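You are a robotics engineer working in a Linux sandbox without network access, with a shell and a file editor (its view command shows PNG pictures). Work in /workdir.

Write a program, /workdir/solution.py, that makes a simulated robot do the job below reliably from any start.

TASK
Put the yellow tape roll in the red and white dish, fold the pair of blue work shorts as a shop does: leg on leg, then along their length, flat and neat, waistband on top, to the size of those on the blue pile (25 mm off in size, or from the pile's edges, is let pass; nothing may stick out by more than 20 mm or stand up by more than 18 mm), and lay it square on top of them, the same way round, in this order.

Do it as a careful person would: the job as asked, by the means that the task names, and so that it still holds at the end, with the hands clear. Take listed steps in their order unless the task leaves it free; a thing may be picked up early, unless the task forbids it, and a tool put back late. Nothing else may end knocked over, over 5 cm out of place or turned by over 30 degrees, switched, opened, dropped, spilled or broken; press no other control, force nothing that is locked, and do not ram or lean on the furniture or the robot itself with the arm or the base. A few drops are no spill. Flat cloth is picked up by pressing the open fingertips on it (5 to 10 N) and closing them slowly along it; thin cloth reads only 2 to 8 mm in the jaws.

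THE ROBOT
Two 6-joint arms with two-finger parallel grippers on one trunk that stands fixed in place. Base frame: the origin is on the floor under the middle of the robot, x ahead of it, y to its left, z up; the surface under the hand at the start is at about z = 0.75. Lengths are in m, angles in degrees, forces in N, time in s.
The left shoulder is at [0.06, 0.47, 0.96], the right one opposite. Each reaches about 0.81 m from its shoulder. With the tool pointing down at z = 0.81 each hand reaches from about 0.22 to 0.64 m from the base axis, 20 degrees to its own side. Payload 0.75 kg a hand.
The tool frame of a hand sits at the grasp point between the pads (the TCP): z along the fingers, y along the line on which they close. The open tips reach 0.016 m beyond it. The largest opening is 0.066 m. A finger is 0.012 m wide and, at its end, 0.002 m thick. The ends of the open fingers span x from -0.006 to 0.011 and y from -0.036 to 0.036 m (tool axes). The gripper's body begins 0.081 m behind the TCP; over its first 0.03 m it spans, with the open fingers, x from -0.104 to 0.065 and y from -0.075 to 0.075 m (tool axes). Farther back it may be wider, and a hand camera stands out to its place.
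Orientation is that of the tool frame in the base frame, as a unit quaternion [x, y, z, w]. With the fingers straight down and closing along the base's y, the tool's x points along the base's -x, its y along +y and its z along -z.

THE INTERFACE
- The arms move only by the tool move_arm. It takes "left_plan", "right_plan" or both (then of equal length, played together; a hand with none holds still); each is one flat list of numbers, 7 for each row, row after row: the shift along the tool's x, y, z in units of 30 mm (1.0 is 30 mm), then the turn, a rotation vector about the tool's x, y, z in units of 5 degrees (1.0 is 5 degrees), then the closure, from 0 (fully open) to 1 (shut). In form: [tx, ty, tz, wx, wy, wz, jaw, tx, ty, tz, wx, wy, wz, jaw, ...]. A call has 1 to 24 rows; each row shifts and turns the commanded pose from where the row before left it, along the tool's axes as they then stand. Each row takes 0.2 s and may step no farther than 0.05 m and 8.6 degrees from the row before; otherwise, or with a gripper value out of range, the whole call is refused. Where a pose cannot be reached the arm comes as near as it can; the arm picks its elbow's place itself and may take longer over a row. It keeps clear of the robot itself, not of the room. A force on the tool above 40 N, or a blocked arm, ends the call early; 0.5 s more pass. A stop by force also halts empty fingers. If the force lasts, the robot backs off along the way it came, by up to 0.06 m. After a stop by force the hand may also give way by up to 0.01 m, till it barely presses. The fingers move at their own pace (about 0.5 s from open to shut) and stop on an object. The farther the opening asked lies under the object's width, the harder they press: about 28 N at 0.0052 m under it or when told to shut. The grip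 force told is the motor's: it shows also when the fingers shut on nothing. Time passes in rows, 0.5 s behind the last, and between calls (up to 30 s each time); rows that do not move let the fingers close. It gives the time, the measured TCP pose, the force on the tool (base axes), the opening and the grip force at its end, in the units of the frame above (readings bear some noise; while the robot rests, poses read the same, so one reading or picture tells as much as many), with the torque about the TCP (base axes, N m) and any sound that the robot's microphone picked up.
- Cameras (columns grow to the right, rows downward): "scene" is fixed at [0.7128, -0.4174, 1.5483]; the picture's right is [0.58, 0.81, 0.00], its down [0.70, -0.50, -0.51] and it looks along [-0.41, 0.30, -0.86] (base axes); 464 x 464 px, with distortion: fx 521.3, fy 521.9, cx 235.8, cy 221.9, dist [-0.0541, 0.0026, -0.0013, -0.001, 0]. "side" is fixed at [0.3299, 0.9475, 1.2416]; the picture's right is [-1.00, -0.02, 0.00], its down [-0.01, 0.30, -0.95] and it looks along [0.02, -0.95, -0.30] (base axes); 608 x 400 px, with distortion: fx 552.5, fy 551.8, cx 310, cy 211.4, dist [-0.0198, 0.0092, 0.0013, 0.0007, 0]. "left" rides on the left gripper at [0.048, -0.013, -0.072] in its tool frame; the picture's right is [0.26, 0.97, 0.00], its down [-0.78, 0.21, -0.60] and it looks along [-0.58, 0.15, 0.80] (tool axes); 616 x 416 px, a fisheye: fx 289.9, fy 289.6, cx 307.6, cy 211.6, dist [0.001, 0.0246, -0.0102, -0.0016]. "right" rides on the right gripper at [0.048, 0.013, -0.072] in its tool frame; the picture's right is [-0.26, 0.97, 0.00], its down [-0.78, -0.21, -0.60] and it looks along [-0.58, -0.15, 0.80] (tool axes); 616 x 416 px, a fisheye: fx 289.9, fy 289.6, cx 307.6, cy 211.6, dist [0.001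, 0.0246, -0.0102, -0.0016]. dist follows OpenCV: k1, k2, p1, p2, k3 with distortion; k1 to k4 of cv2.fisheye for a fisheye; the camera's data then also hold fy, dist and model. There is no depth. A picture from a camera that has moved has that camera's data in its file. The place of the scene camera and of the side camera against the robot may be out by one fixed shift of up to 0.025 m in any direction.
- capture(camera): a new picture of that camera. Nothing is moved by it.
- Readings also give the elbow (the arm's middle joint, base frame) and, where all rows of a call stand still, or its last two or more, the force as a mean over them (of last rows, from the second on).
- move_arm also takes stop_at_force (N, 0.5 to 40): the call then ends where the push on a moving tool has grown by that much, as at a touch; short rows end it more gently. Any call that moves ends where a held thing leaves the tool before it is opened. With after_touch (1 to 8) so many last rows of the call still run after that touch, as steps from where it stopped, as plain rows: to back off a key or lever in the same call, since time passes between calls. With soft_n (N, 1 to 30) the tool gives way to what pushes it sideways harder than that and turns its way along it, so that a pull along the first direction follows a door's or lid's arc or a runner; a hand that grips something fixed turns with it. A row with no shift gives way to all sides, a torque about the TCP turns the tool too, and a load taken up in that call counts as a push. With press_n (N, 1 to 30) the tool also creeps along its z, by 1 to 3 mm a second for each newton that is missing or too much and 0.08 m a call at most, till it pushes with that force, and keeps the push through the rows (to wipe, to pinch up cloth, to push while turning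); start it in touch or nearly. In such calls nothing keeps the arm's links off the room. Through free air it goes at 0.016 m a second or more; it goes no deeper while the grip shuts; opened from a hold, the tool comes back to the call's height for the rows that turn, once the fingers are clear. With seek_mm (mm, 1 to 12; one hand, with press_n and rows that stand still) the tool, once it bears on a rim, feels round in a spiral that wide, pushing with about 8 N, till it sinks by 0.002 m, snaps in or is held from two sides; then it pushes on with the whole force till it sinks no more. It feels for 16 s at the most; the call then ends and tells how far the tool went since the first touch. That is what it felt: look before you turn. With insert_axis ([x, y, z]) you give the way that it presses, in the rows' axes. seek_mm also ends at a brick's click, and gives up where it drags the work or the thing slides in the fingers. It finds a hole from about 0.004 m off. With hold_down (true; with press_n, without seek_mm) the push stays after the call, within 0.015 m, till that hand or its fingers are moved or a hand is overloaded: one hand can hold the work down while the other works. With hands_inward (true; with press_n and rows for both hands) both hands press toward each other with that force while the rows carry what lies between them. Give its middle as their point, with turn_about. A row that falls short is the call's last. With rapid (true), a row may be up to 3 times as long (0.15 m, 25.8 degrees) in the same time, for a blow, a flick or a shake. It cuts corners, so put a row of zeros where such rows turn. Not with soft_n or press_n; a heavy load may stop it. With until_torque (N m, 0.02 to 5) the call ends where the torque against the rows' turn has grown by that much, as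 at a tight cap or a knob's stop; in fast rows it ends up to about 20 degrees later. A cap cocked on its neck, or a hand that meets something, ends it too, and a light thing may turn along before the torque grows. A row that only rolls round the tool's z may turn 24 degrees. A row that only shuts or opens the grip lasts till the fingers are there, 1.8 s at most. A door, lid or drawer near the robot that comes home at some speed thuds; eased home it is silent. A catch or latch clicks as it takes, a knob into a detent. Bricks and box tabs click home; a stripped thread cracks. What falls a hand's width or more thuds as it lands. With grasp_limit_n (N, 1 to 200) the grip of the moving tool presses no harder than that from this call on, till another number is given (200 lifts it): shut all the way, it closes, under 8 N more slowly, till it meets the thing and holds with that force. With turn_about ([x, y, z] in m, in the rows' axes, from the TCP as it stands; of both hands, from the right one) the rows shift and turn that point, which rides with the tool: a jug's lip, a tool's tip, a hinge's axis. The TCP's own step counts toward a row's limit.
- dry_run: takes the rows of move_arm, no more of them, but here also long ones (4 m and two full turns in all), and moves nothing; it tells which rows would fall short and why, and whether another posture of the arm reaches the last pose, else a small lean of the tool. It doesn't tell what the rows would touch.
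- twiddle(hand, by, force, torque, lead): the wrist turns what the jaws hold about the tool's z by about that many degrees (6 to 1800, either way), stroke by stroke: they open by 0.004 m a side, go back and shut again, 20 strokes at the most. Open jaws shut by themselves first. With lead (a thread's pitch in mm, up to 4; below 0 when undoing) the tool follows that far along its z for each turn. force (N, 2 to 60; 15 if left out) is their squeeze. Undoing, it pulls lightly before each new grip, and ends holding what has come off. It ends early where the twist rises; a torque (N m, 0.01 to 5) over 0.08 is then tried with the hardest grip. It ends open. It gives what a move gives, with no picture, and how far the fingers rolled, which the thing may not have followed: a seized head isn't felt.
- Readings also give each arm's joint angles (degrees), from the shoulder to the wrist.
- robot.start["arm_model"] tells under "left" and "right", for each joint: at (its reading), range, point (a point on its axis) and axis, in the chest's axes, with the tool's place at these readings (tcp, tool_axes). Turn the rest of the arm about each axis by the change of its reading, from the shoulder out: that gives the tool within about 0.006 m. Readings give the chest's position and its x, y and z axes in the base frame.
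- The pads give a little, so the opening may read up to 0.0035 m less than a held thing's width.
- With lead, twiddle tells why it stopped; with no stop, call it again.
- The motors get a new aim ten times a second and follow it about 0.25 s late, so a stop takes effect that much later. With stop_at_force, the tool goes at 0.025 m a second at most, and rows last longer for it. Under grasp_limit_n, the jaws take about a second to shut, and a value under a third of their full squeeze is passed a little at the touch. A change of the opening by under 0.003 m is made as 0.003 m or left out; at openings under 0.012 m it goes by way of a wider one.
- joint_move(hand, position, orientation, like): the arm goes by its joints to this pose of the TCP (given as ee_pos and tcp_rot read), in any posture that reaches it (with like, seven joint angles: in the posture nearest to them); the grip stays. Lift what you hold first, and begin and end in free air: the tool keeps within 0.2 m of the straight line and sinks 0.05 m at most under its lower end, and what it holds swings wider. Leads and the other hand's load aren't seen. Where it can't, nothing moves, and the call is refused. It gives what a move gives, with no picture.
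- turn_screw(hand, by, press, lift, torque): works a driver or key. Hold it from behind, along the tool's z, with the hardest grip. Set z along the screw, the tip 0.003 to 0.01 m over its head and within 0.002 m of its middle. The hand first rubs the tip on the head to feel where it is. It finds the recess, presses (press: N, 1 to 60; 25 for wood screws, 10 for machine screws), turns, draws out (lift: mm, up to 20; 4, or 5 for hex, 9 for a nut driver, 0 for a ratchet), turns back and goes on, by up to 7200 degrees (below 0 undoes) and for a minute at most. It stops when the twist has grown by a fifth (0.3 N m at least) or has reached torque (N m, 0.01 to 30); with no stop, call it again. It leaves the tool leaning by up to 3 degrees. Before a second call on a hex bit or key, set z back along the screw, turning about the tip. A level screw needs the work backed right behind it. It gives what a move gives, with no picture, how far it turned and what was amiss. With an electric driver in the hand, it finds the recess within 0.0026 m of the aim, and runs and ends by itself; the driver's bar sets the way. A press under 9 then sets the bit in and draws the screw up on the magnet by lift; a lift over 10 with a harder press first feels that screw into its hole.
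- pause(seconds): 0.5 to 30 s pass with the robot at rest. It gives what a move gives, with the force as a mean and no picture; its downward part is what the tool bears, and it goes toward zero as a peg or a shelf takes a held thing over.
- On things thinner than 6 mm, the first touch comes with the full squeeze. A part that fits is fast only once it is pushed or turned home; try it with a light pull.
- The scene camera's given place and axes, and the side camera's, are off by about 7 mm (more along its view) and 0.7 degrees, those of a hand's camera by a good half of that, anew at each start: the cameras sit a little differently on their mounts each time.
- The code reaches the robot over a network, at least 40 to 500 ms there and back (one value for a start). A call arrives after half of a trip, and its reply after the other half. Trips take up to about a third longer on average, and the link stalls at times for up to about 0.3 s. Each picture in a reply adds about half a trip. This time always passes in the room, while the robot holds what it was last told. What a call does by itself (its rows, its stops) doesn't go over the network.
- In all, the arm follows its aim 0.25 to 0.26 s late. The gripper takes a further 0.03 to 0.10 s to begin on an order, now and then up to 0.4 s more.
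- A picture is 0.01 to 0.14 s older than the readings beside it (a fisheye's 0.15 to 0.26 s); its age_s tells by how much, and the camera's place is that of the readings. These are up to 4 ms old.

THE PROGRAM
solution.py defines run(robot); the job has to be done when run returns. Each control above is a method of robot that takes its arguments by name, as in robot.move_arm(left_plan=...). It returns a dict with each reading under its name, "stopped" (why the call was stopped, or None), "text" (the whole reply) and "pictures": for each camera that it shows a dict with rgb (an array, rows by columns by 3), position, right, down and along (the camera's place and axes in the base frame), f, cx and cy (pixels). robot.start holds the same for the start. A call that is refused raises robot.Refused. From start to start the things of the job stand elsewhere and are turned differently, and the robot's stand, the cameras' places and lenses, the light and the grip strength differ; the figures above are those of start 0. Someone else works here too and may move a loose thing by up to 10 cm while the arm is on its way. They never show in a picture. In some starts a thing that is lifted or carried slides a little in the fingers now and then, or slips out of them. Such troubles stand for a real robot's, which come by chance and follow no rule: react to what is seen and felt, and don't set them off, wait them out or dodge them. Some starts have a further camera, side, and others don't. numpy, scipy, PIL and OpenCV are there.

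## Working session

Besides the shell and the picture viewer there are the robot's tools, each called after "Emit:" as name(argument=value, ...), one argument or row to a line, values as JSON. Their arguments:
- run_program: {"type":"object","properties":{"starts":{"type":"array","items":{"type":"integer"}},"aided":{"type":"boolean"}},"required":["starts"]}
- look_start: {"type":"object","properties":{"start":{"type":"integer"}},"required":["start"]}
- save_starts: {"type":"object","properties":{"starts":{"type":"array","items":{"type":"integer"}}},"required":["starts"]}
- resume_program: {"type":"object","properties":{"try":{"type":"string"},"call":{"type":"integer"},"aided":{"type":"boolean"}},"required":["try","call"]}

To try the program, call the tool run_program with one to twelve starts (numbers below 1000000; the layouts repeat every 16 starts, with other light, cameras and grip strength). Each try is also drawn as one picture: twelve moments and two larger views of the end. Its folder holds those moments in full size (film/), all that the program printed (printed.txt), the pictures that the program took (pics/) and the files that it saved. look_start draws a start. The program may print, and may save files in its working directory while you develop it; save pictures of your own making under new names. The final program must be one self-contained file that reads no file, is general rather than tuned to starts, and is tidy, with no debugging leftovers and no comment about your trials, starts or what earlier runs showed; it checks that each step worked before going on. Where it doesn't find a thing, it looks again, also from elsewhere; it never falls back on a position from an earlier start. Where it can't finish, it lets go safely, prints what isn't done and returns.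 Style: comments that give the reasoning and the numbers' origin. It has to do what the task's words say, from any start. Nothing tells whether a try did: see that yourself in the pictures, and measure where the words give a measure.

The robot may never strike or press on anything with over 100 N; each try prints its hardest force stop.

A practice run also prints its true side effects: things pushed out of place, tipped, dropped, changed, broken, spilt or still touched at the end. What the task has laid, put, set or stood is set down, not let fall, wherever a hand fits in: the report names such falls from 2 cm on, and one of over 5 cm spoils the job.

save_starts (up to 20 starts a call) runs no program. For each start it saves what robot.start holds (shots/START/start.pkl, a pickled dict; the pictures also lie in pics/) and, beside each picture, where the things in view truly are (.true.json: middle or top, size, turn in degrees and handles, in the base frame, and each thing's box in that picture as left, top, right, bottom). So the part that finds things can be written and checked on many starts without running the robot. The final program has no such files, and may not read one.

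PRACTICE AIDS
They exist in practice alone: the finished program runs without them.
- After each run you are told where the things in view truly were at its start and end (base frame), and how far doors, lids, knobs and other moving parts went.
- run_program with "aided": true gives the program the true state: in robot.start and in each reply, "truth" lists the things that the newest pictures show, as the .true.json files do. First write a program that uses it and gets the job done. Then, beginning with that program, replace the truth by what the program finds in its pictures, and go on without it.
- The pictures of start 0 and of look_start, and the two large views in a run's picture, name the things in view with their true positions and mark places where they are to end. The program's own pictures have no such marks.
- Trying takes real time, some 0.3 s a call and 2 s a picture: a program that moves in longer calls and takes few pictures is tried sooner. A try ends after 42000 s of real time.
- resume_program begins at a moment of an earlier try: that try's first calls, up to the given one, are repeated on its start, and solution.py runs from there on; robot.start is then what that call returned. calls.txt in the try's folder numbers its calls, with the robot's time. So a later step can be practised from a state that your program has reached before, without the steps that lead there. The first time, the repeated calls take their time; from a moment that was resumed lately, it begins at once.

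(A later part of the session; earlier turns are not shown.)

View /workdir/tmp/m.png

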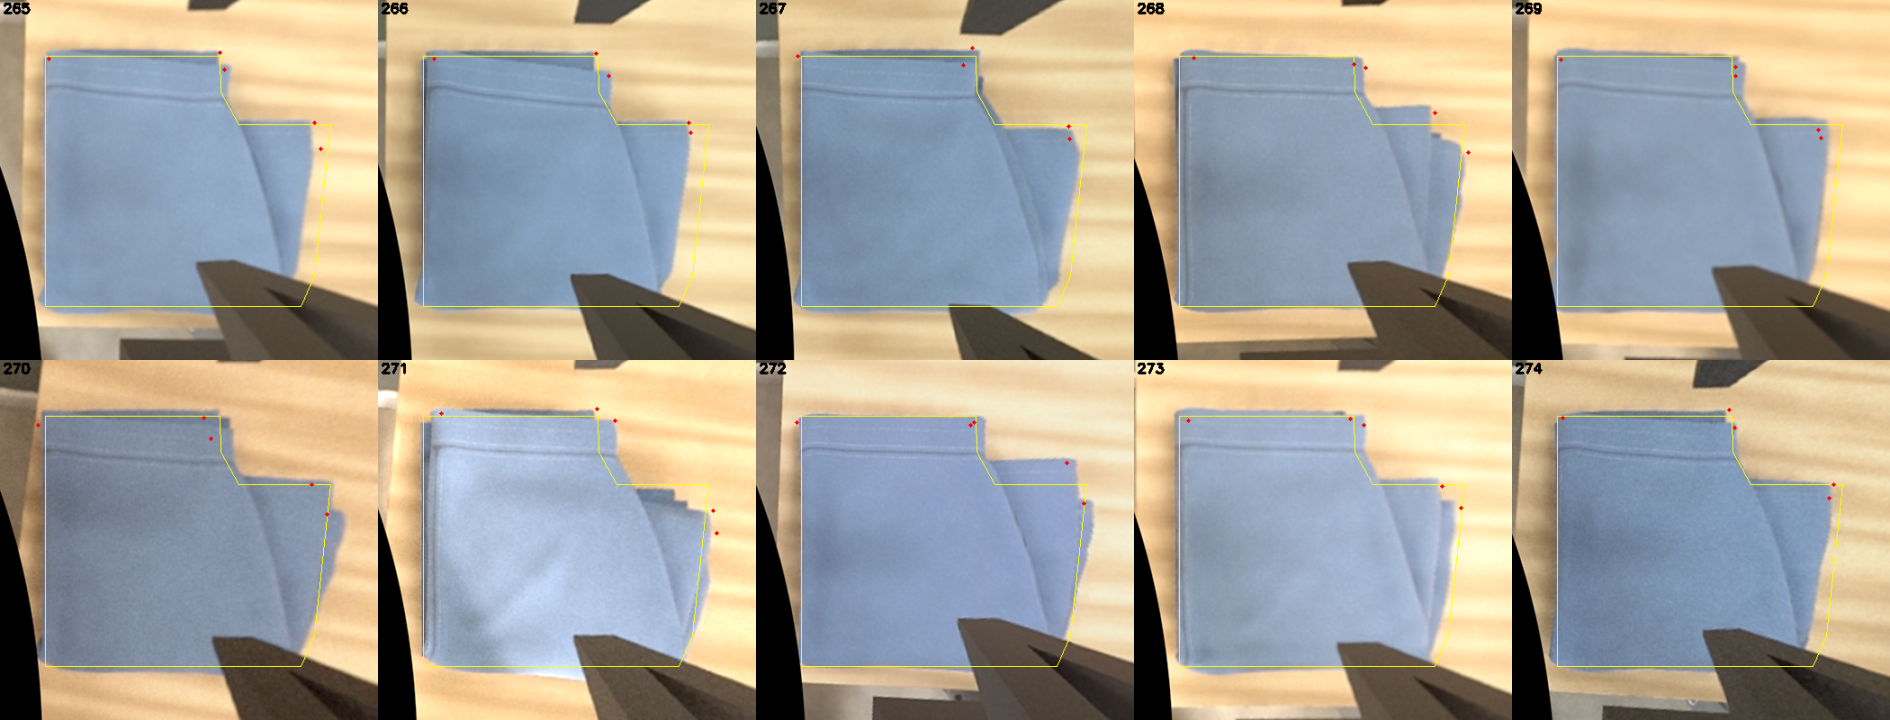

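View /workdir/tmp/m2.png

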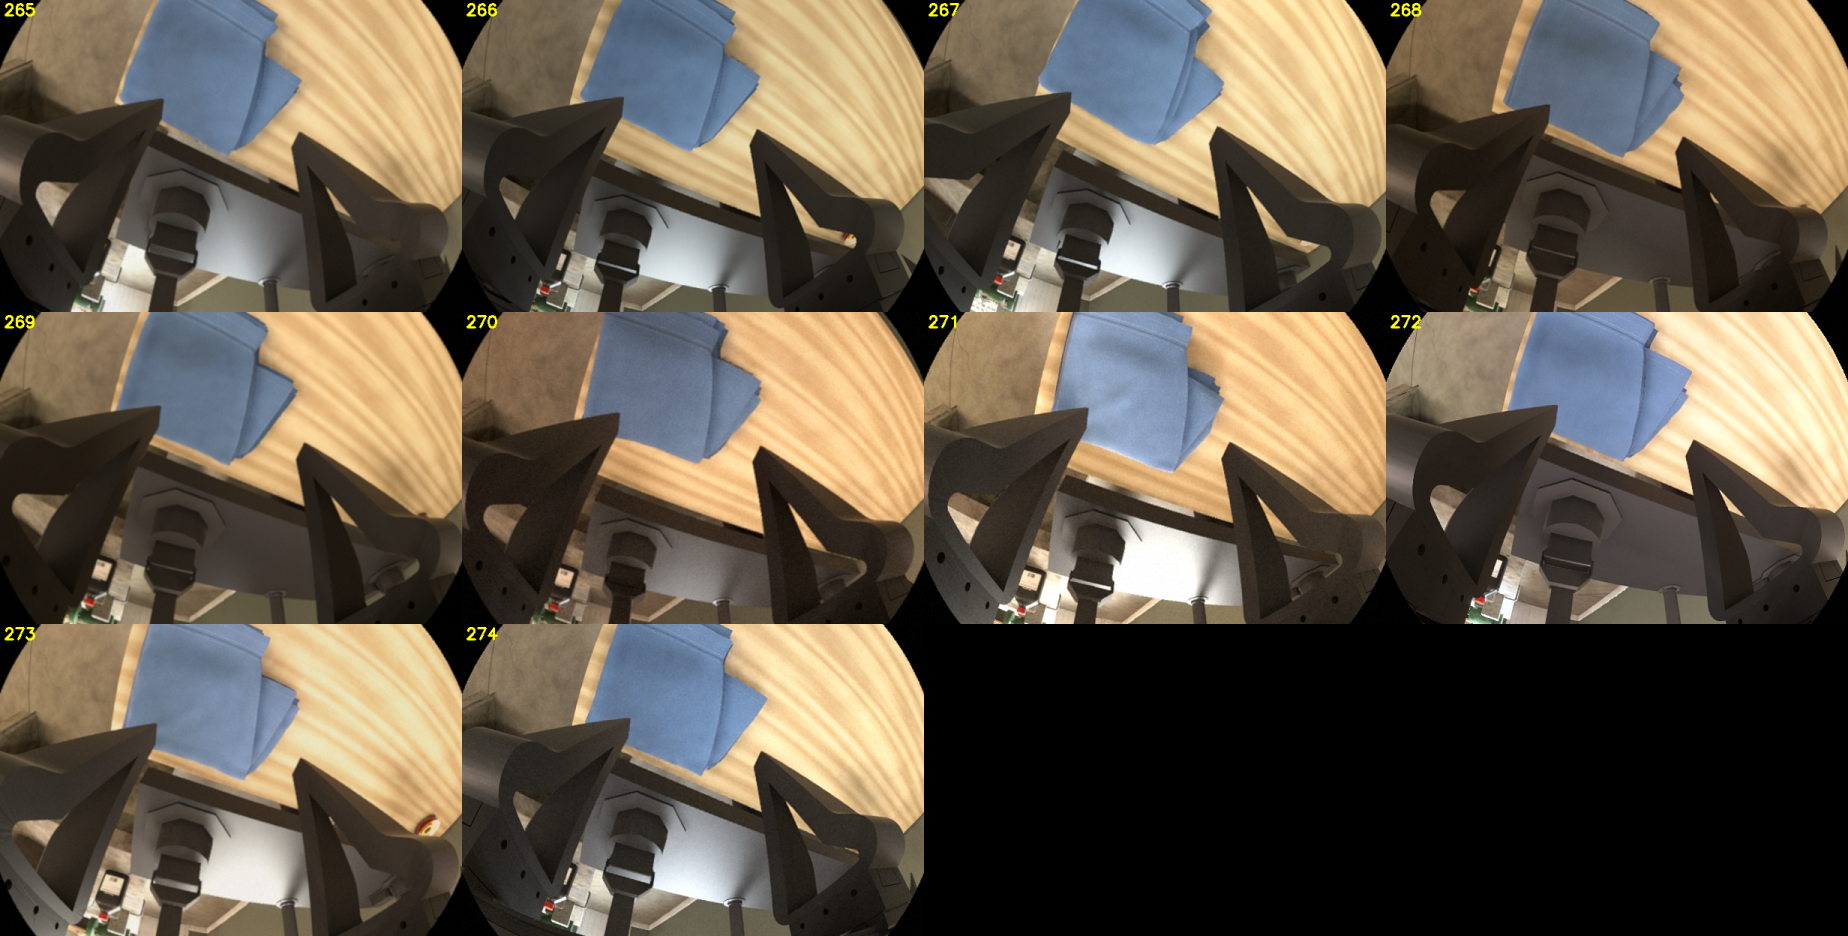

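```bash
cd /workdir; cmp solution.py runs/061_start265/solution.py && echo "same as run"; python3 - <<'E'
import glob,re
for d in sorted(glob.glob('runs/061_start*')):
    L=[l.split() for l in open(d+'/calls.txt') if l[0].isdigit()]
    kinds=''.join('c' if l[3]=='capture' else 'm' for l in L)
    print(d[5:],[len(s) for s in re.split('c+',kinds)])
E
grep -n -i -E "\b(trial|run [0-9]|start [0-9]|layout|debug|dbg|truth|pickle|imwrite|todo)\b" solution.py; python3 -m pyflakes solution.py 2>/dev/null
```

```text
same as run
061_start265 [1, 1, 1, 1, 6, 4, 1, 7, 9, 8, 25, 1, 13, 7, 16, 32, 4, 0]
061_start266 [1, 1, 1, 1, 5, 4, 1, 7, 8, 8, 26, 1, 14, 7, 16, 32, 4, 0]
061_start267 [1, 1, 1, 1, 7, 4, 1, 7, 8, 8, 26, 1, 25, 7, 16, 32, 4, 0]
061_start268 [1, 1, 1, 1, 6, 4, 1, 6, 9, 8, 25, 1, 13, 7, 16, 32, 4, 0]
061_start269 [1, 1, 1, 1, 6, 4, 1, 7, 8, 8, 25, 1, 17, 7, 16, 32, 4, 0]
061_start270 [1, 1, 1, 1, 9, 4, 1, 7, 9, 8, 26, 1, 24, 7, 16, 32, 4, 0]
061_start271 [1, 1, 1, 1, 5, 4, 1, 7, 8, 8, 25, 1, 13, 7, 16, 32, 4, 0]
061_start272 [1, 1, 1, 1, 5, 4, 1, 6, 9, 8, 25, 1, 17, 7, 16, 33, 4, 0]
061_start273 [1, 1, 1, 1, 5, 4, 1, 7, 8, 8, 24, 1, 13, 7, 16, 32, 4, 0]
061_start274 [1, 1, 1, 1, 5, 4, 1, 7, 9, 10, 25, 1, 14, 7, 16, 32, 4, 0]
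```

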